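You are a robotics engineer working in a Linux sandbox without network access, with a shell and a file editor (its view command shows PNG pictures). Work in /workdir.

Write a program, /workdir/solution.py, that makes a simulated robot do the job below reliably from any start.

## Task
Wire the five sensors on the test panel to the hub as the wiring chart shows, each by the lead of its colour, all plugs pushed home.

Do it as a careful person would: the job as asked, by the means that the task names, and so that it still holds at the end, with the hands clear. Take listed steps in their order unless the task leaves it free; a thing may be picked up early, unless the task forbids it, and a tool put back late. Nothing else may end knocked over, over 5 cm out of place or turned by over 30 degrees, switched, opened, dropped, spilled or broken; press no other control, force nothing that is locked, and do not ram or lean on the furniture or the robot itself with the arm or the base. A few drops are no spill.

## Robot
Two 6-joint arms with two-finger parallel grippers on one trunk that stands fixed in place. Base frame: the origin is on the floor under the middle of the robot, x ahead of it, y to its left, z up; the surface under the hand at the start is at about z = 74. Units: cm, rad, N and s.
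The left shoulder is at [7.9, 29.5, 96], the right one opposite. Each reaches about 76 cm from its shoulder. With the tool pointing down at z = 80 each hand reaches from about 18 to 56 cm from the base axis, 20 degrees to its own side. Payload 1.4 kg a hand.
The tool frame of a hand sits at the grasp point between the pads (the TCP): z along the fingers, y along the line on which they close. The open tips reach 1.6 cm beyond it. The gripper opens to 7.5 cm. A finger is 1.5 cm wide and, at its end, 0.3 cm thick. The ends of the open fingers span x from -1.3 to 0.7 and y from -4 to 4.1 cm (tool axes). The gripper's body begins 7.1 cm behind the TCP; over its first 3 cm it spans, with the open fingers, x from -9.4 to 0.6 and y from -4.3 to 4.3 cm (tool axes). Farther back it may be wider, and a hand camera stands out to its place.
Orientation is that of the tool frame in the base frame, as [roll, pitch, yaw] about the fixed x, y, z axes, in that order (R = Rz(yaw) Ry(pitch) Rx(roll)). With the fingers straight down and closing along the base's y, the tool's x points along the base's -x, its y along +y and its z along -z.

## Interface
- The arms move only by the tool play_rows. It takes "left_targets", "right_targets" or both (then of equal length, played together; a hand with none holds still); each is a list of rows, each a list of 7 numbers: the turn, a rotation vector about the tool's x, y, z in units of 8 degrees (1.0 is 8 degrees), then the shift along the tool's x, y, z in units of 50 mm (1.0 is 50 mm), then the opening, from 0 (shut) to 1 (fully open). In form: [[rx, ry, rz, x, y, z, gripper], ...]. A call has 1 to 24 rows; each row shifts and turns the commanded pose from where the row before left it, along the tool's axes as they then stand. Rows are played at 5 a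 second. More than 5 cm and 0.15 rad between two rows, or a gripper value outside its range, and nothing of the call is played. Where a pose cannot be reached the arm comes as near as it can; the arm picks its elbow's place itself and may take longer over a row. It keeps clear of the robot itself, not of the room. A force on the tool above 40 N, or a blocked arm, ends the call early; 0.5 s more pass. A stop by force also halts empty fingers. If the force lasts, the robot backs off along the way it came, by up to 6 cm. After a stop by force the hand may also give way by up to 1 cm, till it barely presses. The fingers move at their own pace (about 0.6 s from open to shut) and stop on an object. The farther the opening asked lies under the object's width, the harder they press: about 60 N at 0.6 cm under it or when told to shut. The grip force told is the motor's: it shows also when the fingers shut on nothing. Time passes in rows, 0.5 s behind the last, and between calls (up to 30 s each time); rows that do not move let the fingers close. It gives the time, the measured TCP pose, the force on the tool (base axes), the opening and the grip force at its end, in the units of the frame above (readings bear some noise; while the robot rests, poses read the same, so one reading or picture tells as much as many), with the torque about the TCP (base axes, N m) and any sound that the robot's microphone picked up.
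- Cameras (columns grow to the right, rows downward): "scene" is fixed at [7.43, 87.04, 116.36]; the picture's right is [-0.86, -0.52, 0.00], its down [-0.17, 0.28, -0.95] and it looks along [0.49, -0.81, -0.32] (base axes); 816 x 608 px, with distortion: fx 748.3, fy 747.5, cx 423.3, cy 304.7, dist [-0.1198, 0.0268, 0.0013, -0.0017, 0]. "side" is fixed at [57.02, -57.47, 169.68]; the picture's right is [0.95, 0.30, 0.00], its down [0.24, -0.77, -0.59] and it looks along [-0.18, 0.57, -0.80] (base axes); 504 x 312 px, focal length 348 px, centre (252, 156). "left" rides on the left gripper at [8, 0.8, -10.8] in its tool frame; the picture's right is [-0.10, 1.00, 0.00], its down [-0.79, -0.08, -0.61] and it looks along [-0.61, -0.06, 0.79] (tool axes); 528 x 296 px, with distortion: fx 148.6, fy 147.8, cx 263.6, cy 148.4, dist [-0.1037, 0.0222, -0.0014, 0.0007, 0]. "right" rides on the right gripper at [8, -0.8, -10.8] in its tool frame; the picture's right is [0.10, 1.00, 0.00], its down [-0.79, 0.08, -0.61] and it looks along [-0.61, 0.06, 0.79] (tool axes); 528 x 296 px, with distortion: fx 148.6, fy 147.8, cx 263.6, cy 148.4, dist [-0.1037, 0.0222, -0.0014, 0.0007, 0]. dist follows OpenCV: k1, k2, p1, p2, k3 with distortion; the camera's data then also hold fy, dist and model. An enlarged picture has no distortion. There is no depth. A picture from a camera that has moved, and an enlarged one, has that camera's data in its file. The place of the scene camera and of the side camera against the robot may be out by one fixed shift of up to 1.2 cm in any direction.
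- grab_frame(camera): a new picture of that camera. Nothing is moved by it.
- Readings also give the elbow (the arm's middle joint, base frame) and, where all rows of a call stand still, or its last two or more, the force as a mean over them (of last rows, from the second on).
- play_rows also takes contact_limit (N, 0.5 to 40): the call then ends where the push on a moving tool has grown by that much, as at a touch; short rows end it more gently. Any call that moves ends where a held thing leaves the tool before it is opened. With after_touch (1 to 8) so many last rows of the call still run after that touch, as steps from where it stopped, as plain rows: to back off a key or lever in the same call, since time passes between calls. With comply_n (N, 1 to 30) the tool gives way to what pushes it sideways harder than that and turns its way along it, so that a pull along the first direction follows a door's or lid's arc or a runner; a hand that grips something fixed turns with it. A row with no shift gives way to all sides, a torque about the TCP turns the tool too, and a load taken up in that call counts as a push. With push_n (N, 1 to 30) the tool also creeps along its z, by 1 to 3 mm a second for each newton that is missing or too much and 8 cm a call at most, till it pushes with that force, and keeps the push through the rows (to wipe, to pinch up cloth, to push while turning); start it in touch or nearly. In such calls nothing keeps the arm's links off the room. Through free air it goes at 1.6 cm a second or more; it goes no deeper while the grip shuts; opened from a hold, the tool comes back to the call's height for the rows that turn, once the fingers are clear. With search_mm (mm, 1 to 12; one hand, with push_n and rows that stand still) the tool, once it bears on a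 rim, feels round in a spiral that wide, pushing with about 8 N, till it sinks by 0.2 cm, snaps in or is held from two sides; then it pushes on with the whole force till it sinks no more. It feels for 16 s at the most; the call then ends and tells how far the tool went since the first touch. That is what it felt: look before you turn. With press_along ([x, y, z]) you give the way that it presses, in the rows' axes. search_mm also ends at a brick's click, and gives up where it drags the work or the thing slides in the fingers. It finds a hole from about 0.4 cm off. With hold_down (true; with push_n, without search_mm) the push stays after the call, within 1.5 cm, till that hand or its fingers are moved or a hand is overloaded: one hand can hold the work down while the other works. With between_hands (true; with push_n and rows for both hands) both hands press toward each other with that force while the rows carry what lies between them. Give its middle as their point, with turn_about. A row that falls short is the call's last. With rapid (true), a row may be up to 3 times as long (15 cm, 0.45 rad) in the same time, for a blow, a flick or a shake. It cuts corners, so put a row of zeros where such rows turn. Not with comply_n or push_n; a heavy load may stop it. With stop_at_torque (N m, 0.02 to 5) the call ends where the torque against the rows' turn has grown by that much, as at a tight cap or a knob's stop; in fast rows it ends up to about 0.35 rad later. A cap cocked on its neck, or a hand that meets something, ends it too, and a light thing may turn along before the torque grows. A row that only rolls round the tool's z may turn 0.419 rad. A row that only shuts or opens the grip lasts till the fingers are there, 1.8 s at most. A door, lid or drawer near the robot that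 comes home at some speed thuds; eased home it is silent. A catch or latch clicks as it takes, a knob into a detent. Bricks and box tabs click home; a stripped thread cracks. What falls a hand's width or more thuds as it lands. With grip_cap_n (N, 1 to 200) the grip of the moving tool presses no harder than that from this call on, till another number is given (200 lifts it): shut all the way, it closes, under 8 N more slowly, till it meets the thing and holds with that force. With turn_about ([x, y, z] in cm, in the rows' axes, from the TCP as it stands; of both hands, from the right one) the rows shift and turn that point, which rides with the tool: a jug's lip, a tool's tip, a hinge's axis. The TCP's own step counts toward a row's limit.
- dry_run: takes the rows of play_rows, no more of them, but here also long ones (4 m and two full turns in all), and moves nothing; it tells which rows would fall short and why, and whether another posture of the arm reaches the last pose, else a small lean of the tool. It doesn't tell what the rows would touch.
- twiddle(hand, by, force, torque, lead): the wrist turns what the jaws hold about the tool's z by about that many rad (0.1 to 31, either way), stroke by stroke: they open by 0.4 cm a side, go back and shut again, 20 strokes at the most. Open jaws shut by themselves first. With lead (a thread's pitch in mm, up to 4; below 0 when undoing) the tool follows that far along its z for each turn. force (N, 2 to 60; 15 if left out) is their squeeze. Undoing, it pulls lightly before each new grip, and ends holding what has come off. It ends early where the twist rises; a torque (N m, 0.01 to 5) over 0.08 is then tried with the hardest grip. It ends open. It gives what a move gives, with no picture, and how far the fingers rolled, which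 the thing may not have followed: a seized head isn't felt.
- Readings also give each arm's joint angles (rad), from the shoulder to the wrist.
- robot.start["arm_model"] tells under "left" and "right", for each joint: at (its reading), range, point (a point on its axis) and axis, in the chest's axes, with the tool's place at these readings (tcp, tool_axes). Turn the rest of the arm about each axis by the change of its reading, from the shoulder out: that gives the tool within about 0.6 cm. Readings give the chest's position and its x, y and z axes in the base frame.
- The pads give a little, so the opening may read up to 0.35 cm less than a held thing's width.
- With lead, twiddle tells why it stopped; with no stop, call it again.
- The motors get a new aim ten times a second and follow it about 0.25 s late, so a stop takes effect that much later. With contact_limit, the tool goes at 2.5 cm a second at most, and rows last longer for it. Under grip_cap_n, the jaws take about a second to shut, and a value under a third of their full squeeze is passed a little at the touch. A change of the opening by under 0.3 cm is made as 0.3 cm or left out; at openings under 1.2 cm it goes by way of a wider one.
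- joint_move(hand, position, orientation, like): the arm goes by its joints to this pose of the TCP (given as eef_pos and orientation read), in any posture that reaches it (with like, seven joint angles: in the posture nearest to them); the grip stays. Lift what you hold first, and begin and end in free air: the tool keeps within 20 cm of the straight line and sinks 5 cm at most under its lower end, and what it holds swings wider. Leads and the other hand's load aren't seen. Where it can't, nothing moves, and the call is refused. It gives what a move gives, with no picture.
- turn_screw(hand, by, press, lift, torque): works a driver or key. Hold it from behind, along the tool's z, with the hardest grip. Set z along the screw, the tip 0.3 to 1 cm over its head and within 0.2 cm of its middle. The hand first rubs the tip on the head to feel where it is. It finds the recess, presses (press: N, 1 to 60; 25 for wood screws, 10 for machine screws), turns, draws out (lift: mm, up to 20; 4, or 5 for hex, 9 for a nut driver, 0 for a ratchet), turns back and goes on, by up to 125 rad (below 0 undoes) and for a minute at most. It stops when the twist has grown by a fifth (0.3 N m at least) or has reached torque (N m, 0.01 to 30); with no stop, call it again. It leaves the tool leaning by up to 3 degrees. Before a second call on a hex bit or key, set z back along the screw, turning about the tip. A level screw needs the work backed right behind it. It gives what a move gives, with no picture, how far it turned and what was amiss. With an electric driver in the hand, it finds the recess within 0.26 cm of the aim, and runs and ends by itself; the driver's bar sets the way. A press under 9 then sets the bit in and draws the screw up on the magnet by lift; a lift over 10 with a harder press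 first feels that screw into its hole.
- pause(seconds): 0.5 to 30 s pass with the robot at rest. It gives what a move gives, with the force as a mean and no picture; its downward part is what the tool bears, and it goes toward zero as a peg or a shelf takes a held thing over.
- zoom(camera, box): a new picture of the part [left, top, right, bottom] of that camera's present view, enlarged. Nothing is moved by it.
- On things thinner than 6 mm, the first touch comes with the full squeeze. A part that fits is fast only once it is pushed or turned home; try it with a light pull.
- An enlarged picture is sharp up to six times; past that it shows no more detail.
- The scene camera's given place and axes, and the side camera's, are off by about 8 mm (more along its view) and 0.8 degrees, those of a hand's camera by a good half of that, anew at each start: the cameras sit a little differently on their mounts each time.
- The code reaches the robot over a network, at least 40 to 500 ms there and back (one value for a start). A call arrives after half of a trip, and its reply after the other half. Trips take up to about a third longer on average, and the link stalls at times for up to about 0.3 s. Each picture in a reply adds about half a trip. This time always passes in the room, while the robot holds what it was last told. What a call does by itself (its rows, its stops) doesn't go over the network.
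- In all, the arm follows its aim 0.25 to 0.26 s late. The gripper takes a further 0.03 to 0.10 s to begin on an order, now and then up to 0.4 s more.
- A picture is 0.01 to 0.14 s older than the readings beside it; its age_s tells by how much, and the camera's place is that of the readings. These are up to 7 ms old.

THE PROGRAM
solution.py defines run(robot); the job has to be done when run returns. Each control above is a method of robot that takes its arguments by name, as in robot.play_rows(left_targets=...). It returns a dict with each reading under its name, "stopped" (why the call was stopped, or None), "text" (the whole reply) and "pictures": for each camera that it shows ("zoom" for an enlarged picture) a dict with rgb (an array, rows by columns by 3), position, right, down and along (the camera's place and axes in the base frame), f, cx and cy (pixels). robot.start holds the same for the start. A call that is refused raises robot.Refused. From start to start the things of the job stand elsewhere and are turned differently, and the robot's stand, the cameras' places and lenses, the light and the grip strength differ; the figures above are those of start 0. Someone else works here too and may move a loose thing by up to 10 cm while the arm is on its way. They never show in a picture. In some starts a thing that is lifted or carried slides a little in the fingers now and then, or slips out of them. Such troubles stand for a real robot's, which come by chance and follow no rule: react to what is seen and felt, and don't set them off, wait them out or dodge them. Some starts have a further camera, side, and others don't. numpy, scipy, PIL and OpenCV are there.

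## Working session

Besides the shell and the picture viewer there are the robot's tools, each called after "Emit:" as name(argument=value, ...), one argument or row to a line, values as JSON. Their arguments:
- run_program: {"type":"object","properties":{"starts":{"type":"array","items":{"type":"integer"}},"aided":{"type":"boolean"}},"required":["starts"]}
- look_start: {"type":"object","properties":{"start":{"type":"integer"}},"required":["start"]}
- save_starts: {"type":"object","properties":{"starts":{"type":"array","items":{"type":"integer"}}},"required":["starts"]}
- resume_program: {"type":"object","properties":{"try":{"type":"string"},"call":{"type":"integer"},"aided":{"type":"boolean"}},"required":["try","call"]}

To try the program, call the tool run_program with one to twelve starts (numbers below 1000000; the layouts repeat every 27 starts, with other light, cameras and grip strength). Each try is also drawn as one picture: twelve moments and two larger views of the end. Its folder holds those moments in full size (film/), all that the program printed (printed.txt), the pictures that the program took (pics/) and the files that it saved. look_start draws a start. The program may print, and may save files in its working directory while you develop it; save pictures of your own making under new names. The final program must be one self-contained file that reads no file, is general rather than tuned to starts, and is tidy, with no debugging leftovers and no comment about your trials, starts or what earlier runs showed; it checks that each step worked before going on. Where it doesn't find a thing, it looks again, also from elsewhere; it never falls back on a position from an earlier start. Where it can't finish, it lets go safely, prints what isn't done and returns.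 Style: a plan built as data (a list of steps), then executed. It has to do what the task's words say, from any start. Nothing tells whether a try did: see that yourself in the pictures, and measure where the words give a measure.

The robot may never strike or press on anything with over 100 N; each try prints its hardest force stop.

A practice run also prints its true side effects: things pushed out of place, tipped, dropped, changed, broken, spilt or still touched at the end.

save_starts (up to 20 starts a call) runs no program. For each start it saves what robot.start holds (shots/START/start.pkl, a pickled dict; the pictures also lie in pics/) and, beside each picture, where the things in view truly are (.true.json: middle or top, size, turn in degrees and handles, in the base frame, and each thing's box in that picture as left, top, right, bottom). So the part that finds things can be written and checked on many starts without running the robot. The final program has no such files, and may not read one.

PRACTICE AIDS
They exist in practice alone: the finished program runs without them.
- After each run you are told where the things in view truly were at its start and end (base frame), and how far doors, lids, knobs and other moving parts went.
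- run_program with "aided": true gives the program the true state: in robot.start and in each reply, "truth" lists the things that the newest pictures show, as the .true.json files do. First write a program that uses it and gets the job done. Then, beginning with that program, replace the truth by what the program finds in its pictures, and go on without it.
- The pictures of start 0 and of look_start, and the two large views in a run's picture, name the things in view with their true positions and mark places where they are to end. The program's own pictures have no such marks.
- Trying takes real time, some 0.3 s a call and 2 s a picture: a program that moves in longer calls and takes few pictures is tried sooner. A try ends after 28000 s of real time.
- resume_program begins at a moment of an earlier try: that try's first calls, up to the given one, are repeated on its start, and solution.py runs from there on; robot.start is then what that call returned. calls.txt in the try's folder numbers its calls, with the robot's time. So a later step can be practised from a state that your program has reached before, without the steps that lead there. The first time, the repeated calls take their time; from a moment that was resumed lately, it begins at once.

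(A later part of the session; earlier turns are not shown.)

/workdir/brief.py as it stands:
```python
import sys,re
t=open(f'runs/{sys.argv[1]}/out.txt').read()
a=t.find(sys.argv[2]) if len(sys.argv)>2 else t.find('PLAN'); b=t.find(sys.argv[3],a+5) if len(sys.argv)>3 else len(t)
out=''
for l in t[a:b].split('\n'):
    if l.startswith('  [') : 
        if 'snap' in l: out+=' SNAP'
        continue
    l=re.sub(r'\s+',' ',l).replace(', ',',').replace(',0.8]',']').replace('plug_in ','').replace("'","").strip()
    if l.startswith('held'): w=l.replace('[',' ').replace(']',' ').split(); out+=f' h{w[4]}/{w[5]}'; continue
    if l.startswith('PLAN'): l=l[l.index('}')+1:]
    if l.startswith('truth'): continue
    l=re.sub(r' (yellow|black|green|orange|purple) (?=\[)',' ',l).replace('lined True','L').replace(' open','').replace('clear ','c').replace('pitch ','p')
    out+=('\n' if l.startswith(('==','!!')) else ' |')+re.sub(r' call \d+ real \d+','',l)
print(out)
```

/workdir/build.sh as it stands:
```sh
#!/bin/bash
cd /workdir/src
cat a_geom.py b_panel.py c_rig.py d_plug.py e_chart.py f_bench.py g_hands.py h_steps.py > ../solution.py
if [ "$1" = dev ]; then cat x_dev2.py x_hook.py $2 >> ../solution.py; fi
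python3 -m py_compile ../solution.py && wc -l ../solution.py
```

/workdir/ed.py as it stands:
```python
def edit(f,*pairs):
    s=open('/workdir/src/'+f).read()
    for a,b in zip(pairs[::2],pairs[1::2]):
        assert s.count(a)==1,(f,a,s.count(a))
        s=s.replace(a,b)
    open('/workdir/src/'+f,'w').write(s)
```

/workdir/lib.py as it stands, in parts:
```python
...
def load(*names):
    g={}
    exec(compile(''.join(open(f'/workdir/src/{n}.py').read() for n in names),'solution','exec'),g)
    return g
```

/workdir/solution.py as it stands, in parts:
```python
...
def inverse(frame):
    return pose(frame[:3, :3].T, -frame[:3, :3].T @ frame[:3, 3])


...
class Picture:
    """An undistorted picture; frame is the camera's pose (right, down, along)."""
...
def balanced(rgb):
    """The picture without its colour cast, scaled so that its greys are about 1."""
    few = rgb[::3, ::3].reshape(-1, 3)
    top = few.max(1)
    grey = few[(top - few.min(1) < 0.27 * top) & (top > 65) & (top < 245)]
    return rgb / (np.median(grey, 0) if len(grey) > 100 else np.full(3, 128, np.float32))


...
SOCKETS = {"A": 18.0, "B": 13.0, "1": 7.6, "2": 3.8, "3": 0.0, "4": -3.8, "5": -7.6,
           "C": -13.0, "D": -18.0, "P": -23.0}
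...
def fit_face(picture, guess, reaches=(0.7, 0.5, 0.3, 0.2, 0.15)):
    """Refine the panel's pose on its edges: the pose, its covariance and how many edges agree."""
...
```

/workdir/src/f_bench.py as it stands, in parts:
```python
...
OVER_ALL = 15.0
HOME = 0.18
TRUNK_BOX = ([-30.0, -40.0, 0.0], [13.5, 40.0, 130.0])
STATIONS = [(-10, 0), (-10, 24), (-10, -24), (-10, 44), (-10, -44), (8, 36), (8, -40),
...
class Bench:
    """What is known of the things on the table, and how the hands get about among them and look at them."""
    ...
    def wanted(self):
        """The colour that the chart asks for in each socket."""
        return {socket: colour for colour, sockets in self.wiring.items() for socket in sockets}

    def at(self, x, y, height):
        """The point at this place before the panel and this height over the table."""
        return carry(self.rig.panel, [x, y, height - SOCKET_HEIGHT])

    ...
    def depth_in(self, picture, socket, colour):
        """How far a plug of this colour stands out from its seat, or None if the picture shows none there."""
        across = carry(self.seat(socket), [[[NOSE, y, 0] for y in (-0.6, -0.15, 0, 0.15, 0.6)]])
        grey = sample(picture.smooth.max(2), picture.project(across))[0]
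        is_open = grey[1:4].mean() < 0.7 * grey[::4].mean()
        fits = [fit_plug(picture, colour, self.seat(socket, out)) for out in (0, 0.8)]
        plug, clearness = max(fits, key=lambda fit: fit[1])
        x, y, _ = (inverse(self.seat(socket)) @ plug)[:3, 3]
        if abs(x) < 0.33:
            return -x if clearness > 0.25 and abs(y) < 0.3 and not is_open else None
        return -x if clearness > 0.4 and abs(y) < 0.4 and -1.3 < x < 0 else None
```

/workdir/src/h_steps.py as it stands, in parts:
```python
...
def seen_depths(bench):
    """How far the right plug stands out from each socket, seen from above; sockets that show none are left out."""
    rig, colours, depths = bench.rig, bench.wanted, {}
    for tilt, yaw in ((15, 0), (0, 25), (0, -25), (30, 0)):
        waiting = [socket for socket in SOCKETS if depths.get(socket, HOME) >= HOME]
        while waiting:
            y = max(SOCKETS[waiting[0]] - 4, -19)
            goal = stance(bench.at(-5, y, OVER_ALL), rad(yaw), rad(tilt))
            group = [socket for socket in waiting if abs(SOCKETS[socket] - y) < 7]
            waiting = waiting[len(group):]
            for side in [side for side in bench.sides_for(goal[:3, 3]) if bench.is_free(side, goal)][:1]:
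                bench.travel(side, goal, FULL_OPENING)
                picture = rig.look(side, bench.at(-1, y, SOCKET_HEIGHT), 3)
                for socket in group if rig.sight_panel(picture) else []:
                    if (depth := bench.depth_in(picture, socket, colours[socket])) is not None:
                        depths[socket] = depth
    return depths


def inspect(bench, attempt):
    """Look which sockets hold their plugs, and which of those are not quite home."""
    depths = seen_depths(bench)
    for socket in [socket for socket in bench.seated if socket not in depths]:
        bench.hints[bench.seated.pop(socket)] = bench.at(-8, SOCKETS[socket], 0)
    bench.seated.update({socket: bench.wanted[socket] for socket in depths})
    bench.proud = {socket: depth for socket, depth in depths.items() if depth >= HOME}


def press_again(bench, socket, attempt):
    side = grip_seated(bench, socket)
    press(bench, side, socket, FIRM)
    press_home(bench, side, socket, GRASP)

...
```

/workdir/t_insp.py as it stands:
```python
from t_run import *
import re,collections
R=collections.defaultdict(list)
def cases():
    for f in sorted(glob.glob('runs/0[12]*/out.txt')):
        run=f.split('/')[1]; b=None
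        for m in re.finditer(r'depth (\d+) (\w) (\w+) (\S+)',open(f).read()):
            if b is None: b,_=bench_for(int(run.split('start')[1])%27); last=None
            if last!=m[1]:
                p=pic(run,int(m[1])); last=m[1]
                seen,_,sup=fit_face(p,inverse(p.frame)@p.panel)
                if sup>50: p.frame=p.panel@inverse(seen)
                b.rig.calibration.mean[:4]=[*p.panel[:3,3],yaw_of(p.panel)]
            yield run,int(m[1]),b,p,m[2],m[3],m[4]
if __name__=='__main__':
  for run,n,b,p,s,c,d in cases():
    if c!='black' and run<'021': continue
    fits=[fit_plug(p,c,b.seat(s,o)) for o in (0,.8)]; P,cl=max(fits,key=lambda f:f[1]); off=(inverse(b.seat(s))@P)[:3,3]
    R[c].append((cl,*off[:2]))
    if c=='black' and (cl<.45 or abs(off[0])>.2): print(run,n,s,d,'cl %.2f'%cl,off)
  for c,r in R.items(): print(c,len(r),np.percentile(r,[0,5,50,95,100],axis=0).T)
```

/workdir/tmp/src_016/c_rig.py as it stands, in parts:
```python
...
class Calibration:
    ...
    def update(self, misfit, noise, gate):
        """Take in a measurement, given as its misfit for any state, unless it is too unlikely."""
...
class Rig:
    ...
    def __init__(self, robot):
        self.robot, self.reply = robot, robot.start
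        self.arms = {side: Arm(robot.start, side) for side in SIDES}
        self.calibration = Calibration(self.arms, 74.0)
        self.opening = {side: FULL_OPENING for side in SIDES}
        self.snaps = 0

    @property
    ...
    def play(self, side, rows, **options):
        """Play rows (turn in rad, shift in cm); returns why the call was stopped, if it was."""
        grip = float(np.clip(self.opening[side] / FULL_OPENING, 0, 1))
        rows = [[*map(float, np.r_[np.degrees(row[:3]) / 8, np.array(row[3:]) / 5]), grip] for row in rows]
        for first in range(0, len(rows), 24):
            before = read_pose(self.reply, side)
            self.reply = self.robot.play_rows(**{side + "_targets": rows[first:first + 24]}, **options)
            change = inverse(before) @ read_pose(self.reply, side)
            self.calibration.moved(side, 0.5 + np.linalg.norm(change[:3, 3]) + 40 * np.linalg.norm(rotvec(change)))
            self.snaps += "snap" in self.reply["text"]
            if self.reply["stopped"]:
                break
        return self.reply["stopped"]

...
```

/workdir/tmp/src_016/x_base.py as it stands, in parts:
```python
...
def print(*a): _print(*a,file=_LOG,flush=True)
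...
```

```bash
cd /workdir && grep -B3 -A3 "force on the tool" runs/031_start421/out.txt | grep -B3 -A3 -v "contact_limit" | grep "n=20.*force on the tool" | cut -c1-330; grep -h "force on the tool" runs/02[0-8]*/out.txt runs/031*/out.txt | grep -v contact_limit | sed 's/.*play_rows \(.\) \(n=[0-9]*\).*/\1 \2/' | sort | uniq -c; python3 brief.py 031_start430 | cut -c1-800
```

```text
  [170 t=224.9 play_rows r n=20 ] [51.53, -16.51, 78.44] F=[0.8, -0.2, -3.2] gap=1.38 stopped in row 7 (right hand): the force on the tool passed its limit at 40 N (the readings are from after the stop); the commanded pose is now the measured one ['heard: snap', 'stops so far: 2, the hardest at 40 N', 'stopped in row 7 (right ha
      1 !! FAILED the hand was stopped while it carried the orange plug (stopped in row 3 (left hand): the force on the tool passed its limit at 40 N (the readings are from after the stop); the commanded pose is now the measured one)
      1 l n=18
      1 l n=19
      1 l n=3
      1 l n=4
      2 r n=14
      3 r n=20
      1 r n=3
 | [(move_lead,green,21.0,37.0),(move_lead,yellow,36.0,51.0),(plug_in,black,P,1),(plug_in,black,4,1),(plug_in,purple,3,1),(plug_in,purple,D,1),(plug_in,orange,5,1),(plug_in,orange,B,1),(plug_in,green,1,1),(plug_in,green,C,1),(plug_in,yellow,A,1),(plug_in,yellow,2,1)]
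== move_lead green 21.0 37.0 0 |saw 35 [([15.0,22.1],-5),([14.6,16.5],-5)] |NO SIGHT 39 |placed 40 [-0.09 -0.05 0. ] p0 c0.58 None |took left [4] 3.0 [ 0.09 -0.04 -0.07] p-0 |put ([-8.0,27.0],0) |saw 41 [([-10.6,22.4],-23),([-7.7,27.0],-24)]
== move_lead yellow 36.0 51.0 0 |saw 44 [([-7.8,-7.0],-11),([-7.6,-1.8],-12)] |placed 49 [0.25 0.2 0. ] p0 c0.69 None |took left [0] 3.0 [-0.18 0. -0.07] p0 |put ([-8.0,36.0],0) |saw 50 [([-7.5,41.0],-1),([-8.1,35.8],1)]
== find_leads 0 |saw 53 [([-10.9,22.0],-22)] |saw 53 [([-17.8,0.1],-80),([-16.6,2.6],-43)] |saw 53 [([-11.1,-18.3],-25),([-8.8,-13.2],-25)] |saw 61 [([-7.5,41.0],-1),([-8.0,35.8],0)] |saw 61 [([-7.8,27.0],-25),([-10.6,22.3],-23)] |saw 66 [([-2.6,-36.2],-36),([0.6,-31.7],-36)] | [(plug_in,black,P,1),(plug_in,black,4,1),(plug_in,purple,3,1),(plug_in,purple,D,1),(plug_in,orange,5,1),(plug_in,orange,B,1),(plug_in,green,1,1),(plug_in,green,C,1),(plug_in,yellow,A,1),(plug_in,yellow,2,1)]
== black P 1 0 |saw 69 [([-11.2,-18.3],-24),([-8.8,-13.3],-25)] |placed 74 [0. 0.16 0. ] p0 c0.47 None |took right [0] 3.0 [-0.06 0. -0.07] p-0 h0.23/0.35 h0.03/0.34 h0.03/0.39 h0.1/0.43 |L 0.08 [-1.83 0.1 0.03] SNAP
== black 4 1 0 |saw 83 [([-7.8,-14.4],30)] |placed 87 [ 0.25 -0.04 0. ] p0 c0.50 None |took right [0] 3.0 [-0.12 0. -0.07] p-0 h-0.55/0.26 h-0.48/0.21 h0.05/0.22 h0.08/0.25 |L 0.08 [-1.62 -0.02 0.04] SNAP
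== purple 3 1 0 |saw 92 [([-17.7,0.3],-81),([-16.5,2.8],-41)] |placed 97 [-0. 0.24 0. ] p0 c0.65 None |took left [0] 2.5 [-0.2 0. -0.07] p-0 h0.2/0.76 h0.18/0.74 h0.18/0.74 h0.23/0.77 |L 0.08 [-1.7 0.06 0.08] SNAP
== purple D 1 0 |saw 110 [([-15.6,-18.5],-81)] |placed 114 [0.06 0.16 0. ] p0 c0.67 None |took left [0] 3.0 [ 0.15 0. -0.07] p0 |put ([-14.0,5.0],0) |saw 115 [([-6.7,-2.8],33)] |placed 119 [-0.18 -0.15 0.05] p3 c0.52 None
!! FAILED the fingers stopped 2.3 cm short of the purple plug
== purple D 1 1 |saw 120 [([-6.7,-3.1],33)] |placed 124 [0.19 0.08 0. ] p0 c0.54 None
!! FAILED the fingers stopped 1.7 cm short of the purple plug
== purple D 1 2 |saw 125 [([-6.7,-2.8],28)] |placed 129 [0.12 0.12 0. ] p0 c0.70 None
!! FAILED the fingers closed to 0.0 cm on the purple plug
== purple D 1 3 |saw 130 [([-6.0,-2.5],29)] |placed 134 [0.13 0.2 0. ] p0 c0.69 None
!! FAILED the fingers closed to 1.1 cm on the purple plug
== inspect 0 |depth 135 A yellow None |depth 135 B orange None |depth 135 1 green None |depth 136 2 yellow None |depth 136 3 purple 0.19 |depth 136 4 black None |depth 137 5 orange None |depth 137 C green None |depth 137 D purple None |depth 138 P black -0.01 |depth 139 A yellow None |depth 139 B orange None |depth 139 1 green None |depth 140 5 orange None |depth 140 C green None |depth 140 D purple None |depth 141 A yellow None |depth 141 B orange None |depth 141 1 green None |depth 142 2 yellow None |depth 142 3 purple 0.17 |depth 142 4 black 0.36 |depth 143 5 orange None |depth 143 C green None |depth 143 D purple None |depth 144 A yellow None |depth 144 B orange None |depth 144 1 green None |depth 145 2 yellow None |depth 145 4 black None |depth 146 5 orange None |depth 146 C green Non
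== press_again 4 0
== unplug purple 0 |put ([-8.0,6.2],0) | [(plug_in,purple,3,1),(plug_in,purple,D,1),(plug_in,orange,5,1),(plug_in,orange,B,1),(plug_in,green,1,1),(plug_in,green,C,1),(plug_in,yellow,A,1),(plug_in,yellow,2,1)]
== purple 3 1 0 |saw 151 [([-13.8,8.4],76),([-8.0,6.5],1)] |placed 156 [-0.11 -0.04 0.25] p-6 c0.70 None |took left [0] 3.0 [-0.15 0. 0.15] p-0 h0.18/0.73 h0.18/0.72 h0.18/0.71 h0.18/0.73 |L 0.08 [-1.67 0.17 0.15] SNAP
== purple D 1 0 |saw 161 [([-12.5,7.6],112)] |placed 165 [-0.19 0.08 0. ] p0 c0.71 None |took right [0] 3.0 [-0.18 0. -0.07] p-0 h0.28/0.76 h0.25/0.74 h0.25/0.75 h0.23/0.76 |L 0.08 [-1.71 -0.11 0.06] SNAP
== orange 5 1 0 |saw 170 [([-2.6,-36.4],-36),([0.7,-31.8],-36)] |NO SIGHT 174 |placed 175 [-0. 0.16 0. ] p0 c0.68 None |took right [0] 3.0 [-0.06 0. -0.07] p0 h0.1/0.78 h0.08/0.46 h0.58/0.45 h0.58/0.46 |L 0.08 [-1.91 -0.06 -0.01] SNAP
== orange B 1 0 |saw 180 [([-14.7,7.7],70)] |placed 184 [-0.06 -0.04 0. ] p0 c0.70 None |took right [0] 3.0 [-0.31 0. -0.07] p-0 h0.18/0.70 h0.15/0.71 h0.15/0.71 h0.18/0.72 |L 0.08 [-1.72 -0.06 0.03] h0.13/0.71 h0.13/0.70 h0.12/0.71 h0.18/0.72 |L 0.25 [-1.8 0.06 0.16] SNAP
== green 1 1 0 |saw 193 [([-10.5,22.3],-23),([-7.6,27.0],-24)] |placed 198 [ 0.12 -0.16 0. ] p0 c0.65 None |took left [0] 3.0 [-0.24 0. -0.07] p-0 h0.18/0.72 h0.18/0.72 h0.18/0.72 h0.18/0.73 |L 0.08 [-1.78 -0.16 0.14] SNAP
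== green C 1 0 |saw 203 [([-6.3,23.7],55)] |placed 207 [-0.06 -0.08 0. ] p0 c0.65 None |took right [0] 3.0 [-0.31 0. -0.07] p-0 h0.08/0.72 h0.03/0.72 h0.08/0.71 h0.1/0.72 |L 0.08 [-1.67 0.08 0.11] SNAP
== yellow A 1 0 |saw 212 [([-7.8,35.6],6),([-7.3,41.0],-2)] |placed 217 [ 0.06 -0.08 0. ] p0 c0.70 None |took left [0] 3.0 [ 0.05 0. -0.07] p0 h0.2/0.74 h0.18/0.74 |NO SIGHT 220 h0.18/0.75 h0.2/0.76 |L 0.08 [-1.55 -0.11 0.07] SNAP
== yellow 2 1 0 |saw 222 [([-9.3,34.2],54)] |NO SIGHT 225 |placed 226 [-0.06 -0.16 0. ] p0 c0.71 None |took left [0] 3.0 [-0.19 0. -0.07] p-1 h0.25/0.74 |NO SIGHT 228 h0.25/0.72 h0.25/0.73 h0.23/0.71 |L 0.08 [-1.48 0.04 0.23] SNAP
== inspect 0 |depth 231 A yellow -0.06 |depth 231 B orange -0.01 |depth 231 1 green -0.0 |depth 232 2 yellow -0.06 |depth 232 3 purple -0.0 |depth 232 4 black 0.12 |depth 233 5 orange -0.08 |depth 233 C green -0.01 |depth 233 D purple -0.01 |depth 234 P black -0.01 |END calls 673 real 2031 |
```

```bash
cd /workdir && python3 - <<'E'
import glob,re,collections,numpy as np
first=collections.defaultdict(list); n=0
for f in sorted(glob.glob('runs/025*/out.txt')+glob.glob('runs/028*/out.txt')+glob.glob('runs/031*/out.txt')):
    t=open(f).read(); last=t[t.rfind('== inspect'):]; n+=1
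    D=collections.defaultdict(list)
    for m in re.finditer(r'depth \d+ (\S) \w+ (\S+)',last): D[m[1]].append(m[2])
    for s,v in D.items():
        first[s].append(v[0])
        if len(v)>1: print(f,s,v)
for s,v in first.items(): print(s,v)
E
cat t_insp3.py
```

```text
runs/028_start326/out.txt 4 ['0.24', '0.17']
A ['-0.06', '-0.06', '-0.06', '-0.06', '-0.01', '-0.01', '-0.06', '-0.06', '-0.06', '-0.06', '-0.01', '-0.06', '-0.06', '-0.06', '-0.01']
B ['-0.06', '-0.0', '-0.01', '-0.01', '-0.01', '-0.01', '-0.01', '-0.0', '-0.01', '-0.01', '-0.01', '-0.01', '-0.01', '-0.01', '-0.01']
1 ['-0.01', '-0.0', '-0.01', '-0.0', '-0.06', '-0.0', '-0.07', '-0.01', '-0.01', '-0.01', '0.0', '-0.01', '0.05', '-0.0', '-0.06']
2 ['-0.06', '-0.12', '-0.06', '-0.12', '-0.06', '0.11', '-0.08', '-0.08', '-0.14', '-0.08', '-0.08', '-0.14', '-0.06', '-0.06', '-0.06']
3 ['-0.01', '-0.06', '-0.01', '-0.01', '-0.01', '-0.0', '-0.01', '-0.01', '-0.01', '-0.01', '-0.0', '-0.08', '-0.01', '-0.0', '-0.08']
4 ['0.05', '0.0', '0.05', '0.05', '0.0', '0.24', '-0.01', '-0.0', '0.0', '-0.0', '0.05', '-0.0', '0.06', '0.12', '0.05']
5 ['-0.08', '-0.12', '-0.13', '-0.12', '-0.07', '-0.08', '-0.07', '-0.12', '-0.14', '-0.08', '-0.08', '-0.12', '-0.07', '-0.08', '-0.13']
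C ['0.11', '-0.0', '-0.06', '0.0', '-0.01', '-0.0', '-0.01', '-0.01', '-0.06', '-0.01', '-0.06', '-0.01', '-0.01', '-0.01', '-0.01']
D ['0.06', '-0.01', '-0.06', '-0.01', '-0.06', '0.0', '-0.01', '-0.06', '-0.08', '-0.06', '-0.06', '-0.01', '-0.01', '-0.01', '-0.06']
P ['0.11', '-0.0', '-0.01', '-0.01', '-0.06', '-0.01', '-0.06', '-0.01', '-0.01', '-0.06', '-0.06', '-0.06', '-0.01', '-0.01', '-0.06']
from t_insp import *
rows=[]
for run,n,b,p,s,c,d in cases():
    if run<'017': continue
    seen,_,sup=fit_face(p,inverse(p.frame)@p.panel)
    grey=sample(p.smooth.max(2),p.project(carry(p.panel,[[[0,SOCKETS[s]+y,0] for y in (-0.6,-0.15,0,0.15,0.6)]])))[0]
    r=grey[1:4].mean()/grey[[0,4]].mean()
    fits=[fit_plug(p,c,b.seat(s,o)) for o in (0,.8)]; P,cl=max(fits,key=lambda f:f[1]); off=(inverse(b.seat(s))@P)[:3,3]
    rows.append((r,run,n,s,c,d,sup,grey,cl,off))
rows.sort(key=lambda r:r[0])
for r in rows[:30]: print('%.2f'%r[0],*r[1:8],'%.2f'%r[8],r[9])
print(len(rows),np.percentile([r[0] for r in rows],[10,50,90]), np.percentile([r[6] for r in rows],[0,2,10,50,90]))
for r in rows[30:]:
    if abs(r[9][:2]).max()>.2: print('%.2f'%r[0],*r[1:8],'%.2f'%r[8],r[9])
```

```bash
cd /workdir && python3 - <<'E'
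from ed import edit
edit('c_rig.py','''        self.snaps = 0
''','''        self.snaps = self.pops = 0
''','''            self.snaps += "snap" in self.reply["text"]
''','''            self.snaps += "snap" in self.reply["text"]
            self.pops += "pop" in self.reply["text"]
''')
edit('f_bench.py','''        """How far a plug of this colour stands out from its seat, or None if the picture shows none there."""''',
'''        """How far a plug of this colour stands out from its seat: EMPTY if the socket is open, None if it is hidden."""''',
'''        if abs(x) < 0.33:
            return -x if clearness > 0.25 and abs(y) < 0.3 and not is_open else None
        return -x if clearness > 0.4 and abs(y) < 0.4 and -1.3 < x < 0 else None
''','''        is_home = abs(x) < 0.33 and abs(y) < 0.3 and clearness > 0.25 and not is_open
        is_part_way = -1.3 < x <= -0.33 and abs(y) < 0.4 and clearness > 0.4
        if is_home or is_part_way:
            return -x
        return EMPTY if is_open else None
''','''HOME = 0.18
''','''HOME, EMPTY = 0.18, np.inf
''')
edit('h_steps.py','''    """How far the right plug stands out from each socket, seen from above; sockets that show none are left out."""''',
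'''    """How far the right plug stands out from each socket, seen from above; hidden sockets are left out."""''',
'''                        depths[socket] = depth
''','''                        depths[socket] = min(depth, depths.get(socket, EMPTY))
''','''    """Look which sockets hold their plugs, and which of those are not quite home."""
    depths = seen_depths(bench)
    for socket in [socket for socket in bench.seated if socket not in depths]:
        bench.hints[bench.seated.pop(socket)] = bench.at(-8, SOCKETS[socket], 0)
    bench.seated.update({socket: bench.wanted[socket] for socket in depths})
    bench.proud = {socket: depth for socket, depth in depths.items() if depth >= HOME}
''','''    """Look which sockets hold their plugs, and which of those are not quite home.

    A plug that has snapped in but is hidden from view still counts, unless a plug was heard to pop out.
    """
    depths = dict.fromkeys(bench.seated, EMPTY if bench.rig.pops else 0.0) | seen_depths(bench)
    for socket, depth in depths.items():
        if depth != EMPTY:
            bench.seated[socket] = bench.wanted[socket]
        elif socket in bench.seated:
            bench.hints[bench.seated.pop(socket)] = bench.at(-8, SOCKETS[socket], 0)
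    bench.proud = {socket: depth for socket, depth in depths.items() if HOME <= depth < EMPTY}
''')
E
./build.sh && python3 t_lint.py && python3 --version && python3 - <<'E'
import pickle,glob,numpy as np,re
import solution as S
from types import SimpleNamespace as NS
want={'A':'yellow','2':'yellow','B':'orange','5':'orange','C':'green','1':'green','D':'purple','3':'purple','P':'black','4':'black'}
for run in ('031_start430','028_start326'):
    t=open(f'runs/{run}/out.txt').read(); out=[]
    for m in re.finditer(r'depth (\d+) (\S) \w+ (\S+)',t):
        d=pickle.load(open(f'runs/{run}/p{int(m[1]):03d}_seen_depths.pkl','rb'))
        p=S.Picture.__new__(S.Picture); p.__dict__.update(d); p.rgb=d['rgb'].astype(np.float32); p.smooth=S.cv2.GaussianBlur(S.balanced(p.rgb),(0,0),.7); p.tints={}
        seen,_,sup=S.fit_face(p,S.inverse(p.frame)@d['panel']); p.frame=d['panel']@S.inverse(seen)
        b=S.Bench.__new__(S.Bench); b.rig=NS(panel=d['panel'])
        r=b.depth_in(p,m[2],want[m[2]]); out.append(f"{m[1]}{m[2]}:{m[3]}>{r if r is None else round(r,2)}")
    print(run,' '.join(out))
E
```

```text
1618 ../solution.py
unused run
longest [131, 132, 132, 136, 138, 141, 142, 146]
Python 3.13.15
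031_start430 135A:None>inf 135B:None>inf 1351:None>inf 1362:None>inf 1363:0.19>0.18 1364:None>None 1375:None>inf 137C:None>inf 137D:None>inf 138P:-0.01>-0.01 139A:None>inf 139B:None>inf 1391:None>inf 1405:None>inf 140C:None>inf 140D:None>inf 141A:None>inf 141B:None>inf 1411:None>inf 1422:None>inf 1423:0.17>0.17 1424:0.36>0.36 1435:None>inf 143C:None>inf 143D:None>inf 144A:None>inf 144B:None>inf 1441:None>inf 1452:None>inf 1454:None>None 1465:None>inf 146C:None>inf 146D:None>inf 231A:-0.06>-0.06 231B:-0.01>-0.01 2311:-0.0>0.0 2322:-0.06>-0.06 2323:-0.0>-0.0 2324:0.12>0.12 2335:-0.08>-0.07 233C:-0.01>-0.01 233D:-0.01>-0.01 234P:-0.01>-0.01
028_start326 184A:-0.06>-0.06 184B:None>inf 1841:None>inf 1852:-0.06>-0.06 1853:None>inf 1854:0.11>0.11 1865:None>inf 186C:-0.0>-0.0 186D:0.0>-0.0 187P:-0.06>-0.06 188B:None>inf 1881:None>inf 189B:None>inf 1891:None>inf 190B:None>inf 1901:None>inf 1913:None>inf 1915:None>inf 254A:None>inf 254B:None>None 2541:-0.01>-0.0 2552:0.17>0.18 2553:-0.0>-0.0 2554:0.25>0.24 2565:-0.08>-0.12 256C:-0.0>-0.0 256D:0.0>0.0 257P:-0.01>-0.01 258A:None>inf 258B:0.24>0.24 259A:None>inf 259B:0.19>0.19 2604:0.12>0.13 261A:None>inf 261B:0.19>0.19 273A:-0.01>-0.06 273B:-0.01>-0.01 2731:-0.0>0.05 2742:0.11>0.12 2743:-0.0>-0.01 2744:0.24>0.24 2755:-0.08>-0.12 275C:-0.0>-0.01 275D:0.0>-0.0 276P:-0.01>-0.01 2774:0.17>0.18
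```

```bash
cd /workdir && ./build.sh && wc -l solution.py && python3 t_lint.py; diff <(cat tmp/final_v1.py) solution.py
```

```text
1618 ../solution.py
1618 solution.py
unused run
longest [131, 132, 132, 136, 138, 141, 142, 146]
425c425
<         self.snaps = 0
---
>         self.snaps = self.pops = 0
456a457
>             self.pops += "pop" in self.reply["text"]
840c841
< HOME = 0.18
---
> HOME, EMPTY = 0.18, np.inf
1024c1025
<         """How far a plug of this colour stands out from its seat, or None if the picture shows none there."""
---
>         """How far a plug of this colour stands out from its seat: EMPTY if the socket is open, None if it is hidden."""
1031,1033c1032,1036
<         if abs(x) < 0.33:
<             return -x if clearness > 0.25 and abs(y) < 0.3 and not is_open else None
<         return -x if clearness > 0.4 and abs(y) < 0.4 and -1.3 < x < 0 else None
---
>         is_home = abs(x) < 0.33 and abs(y) < 0.3 and clearness > 0.25 and not is_open
>         is_part_way = -1.3 < x <= -0.33 and abs(y) < 0.4 and clearness > 0.4
>         if is_home or is_part_way:
>             return -x
>         return EMPTY if is_open else None
1458c1461
<     """How far the right plug stands out from each socket, seen from above; sockets that show none are left out."""
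---
>     """How far the right plug stands out from each socket, seen from above; hidden sockets are left out."""
1472c1475
<                         depths[socket] = depth
---
>                         depths[socket] = min(depth, depths.get(socket, EMPTY))
1477,1482c1480,1490
<     """Look which sockets hold their plugs, and which of those are not quite home."""
<     depths = seen_depths(bench)
<     for socket in [socket for socket in bench.seated if socket not in depths]:
<         bench.hints[bench.seated.pop(socket)] = bench.at(-8, SOCKETS[socket], 0)
<     bench.seated.update({socket: bench.wanted[socket] for socket in depths})
<     bench.proud = {socket: depth for socket, depth in depths.items() if depth >= HOME}
---
>     """Look which sockets hold their plugs, and which of those are not quite home.
> 
>     A plug that has snapped in but is hidden from view still counts, unless a plug was heard to pop out.
>     """
>     depths = dict.fromkeys(bench.seated, EMPTY if bench.rig.pops else 0.0) | seen_depths(bench)
>     for socket, depth in depths.items():
>         if depth != EMPTY:
>             bench.seated[socket] = bench.wanted[socket]
>         elif socket in bench.seated:
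>             bench.hints[bench.seated.pop(socket)] = bench.at(-8, SOCKETS[socket], 0)
>     bench.proud = {socket: depth for socket, depth in depths.items() if HOME <= depth < EMPTY}
```

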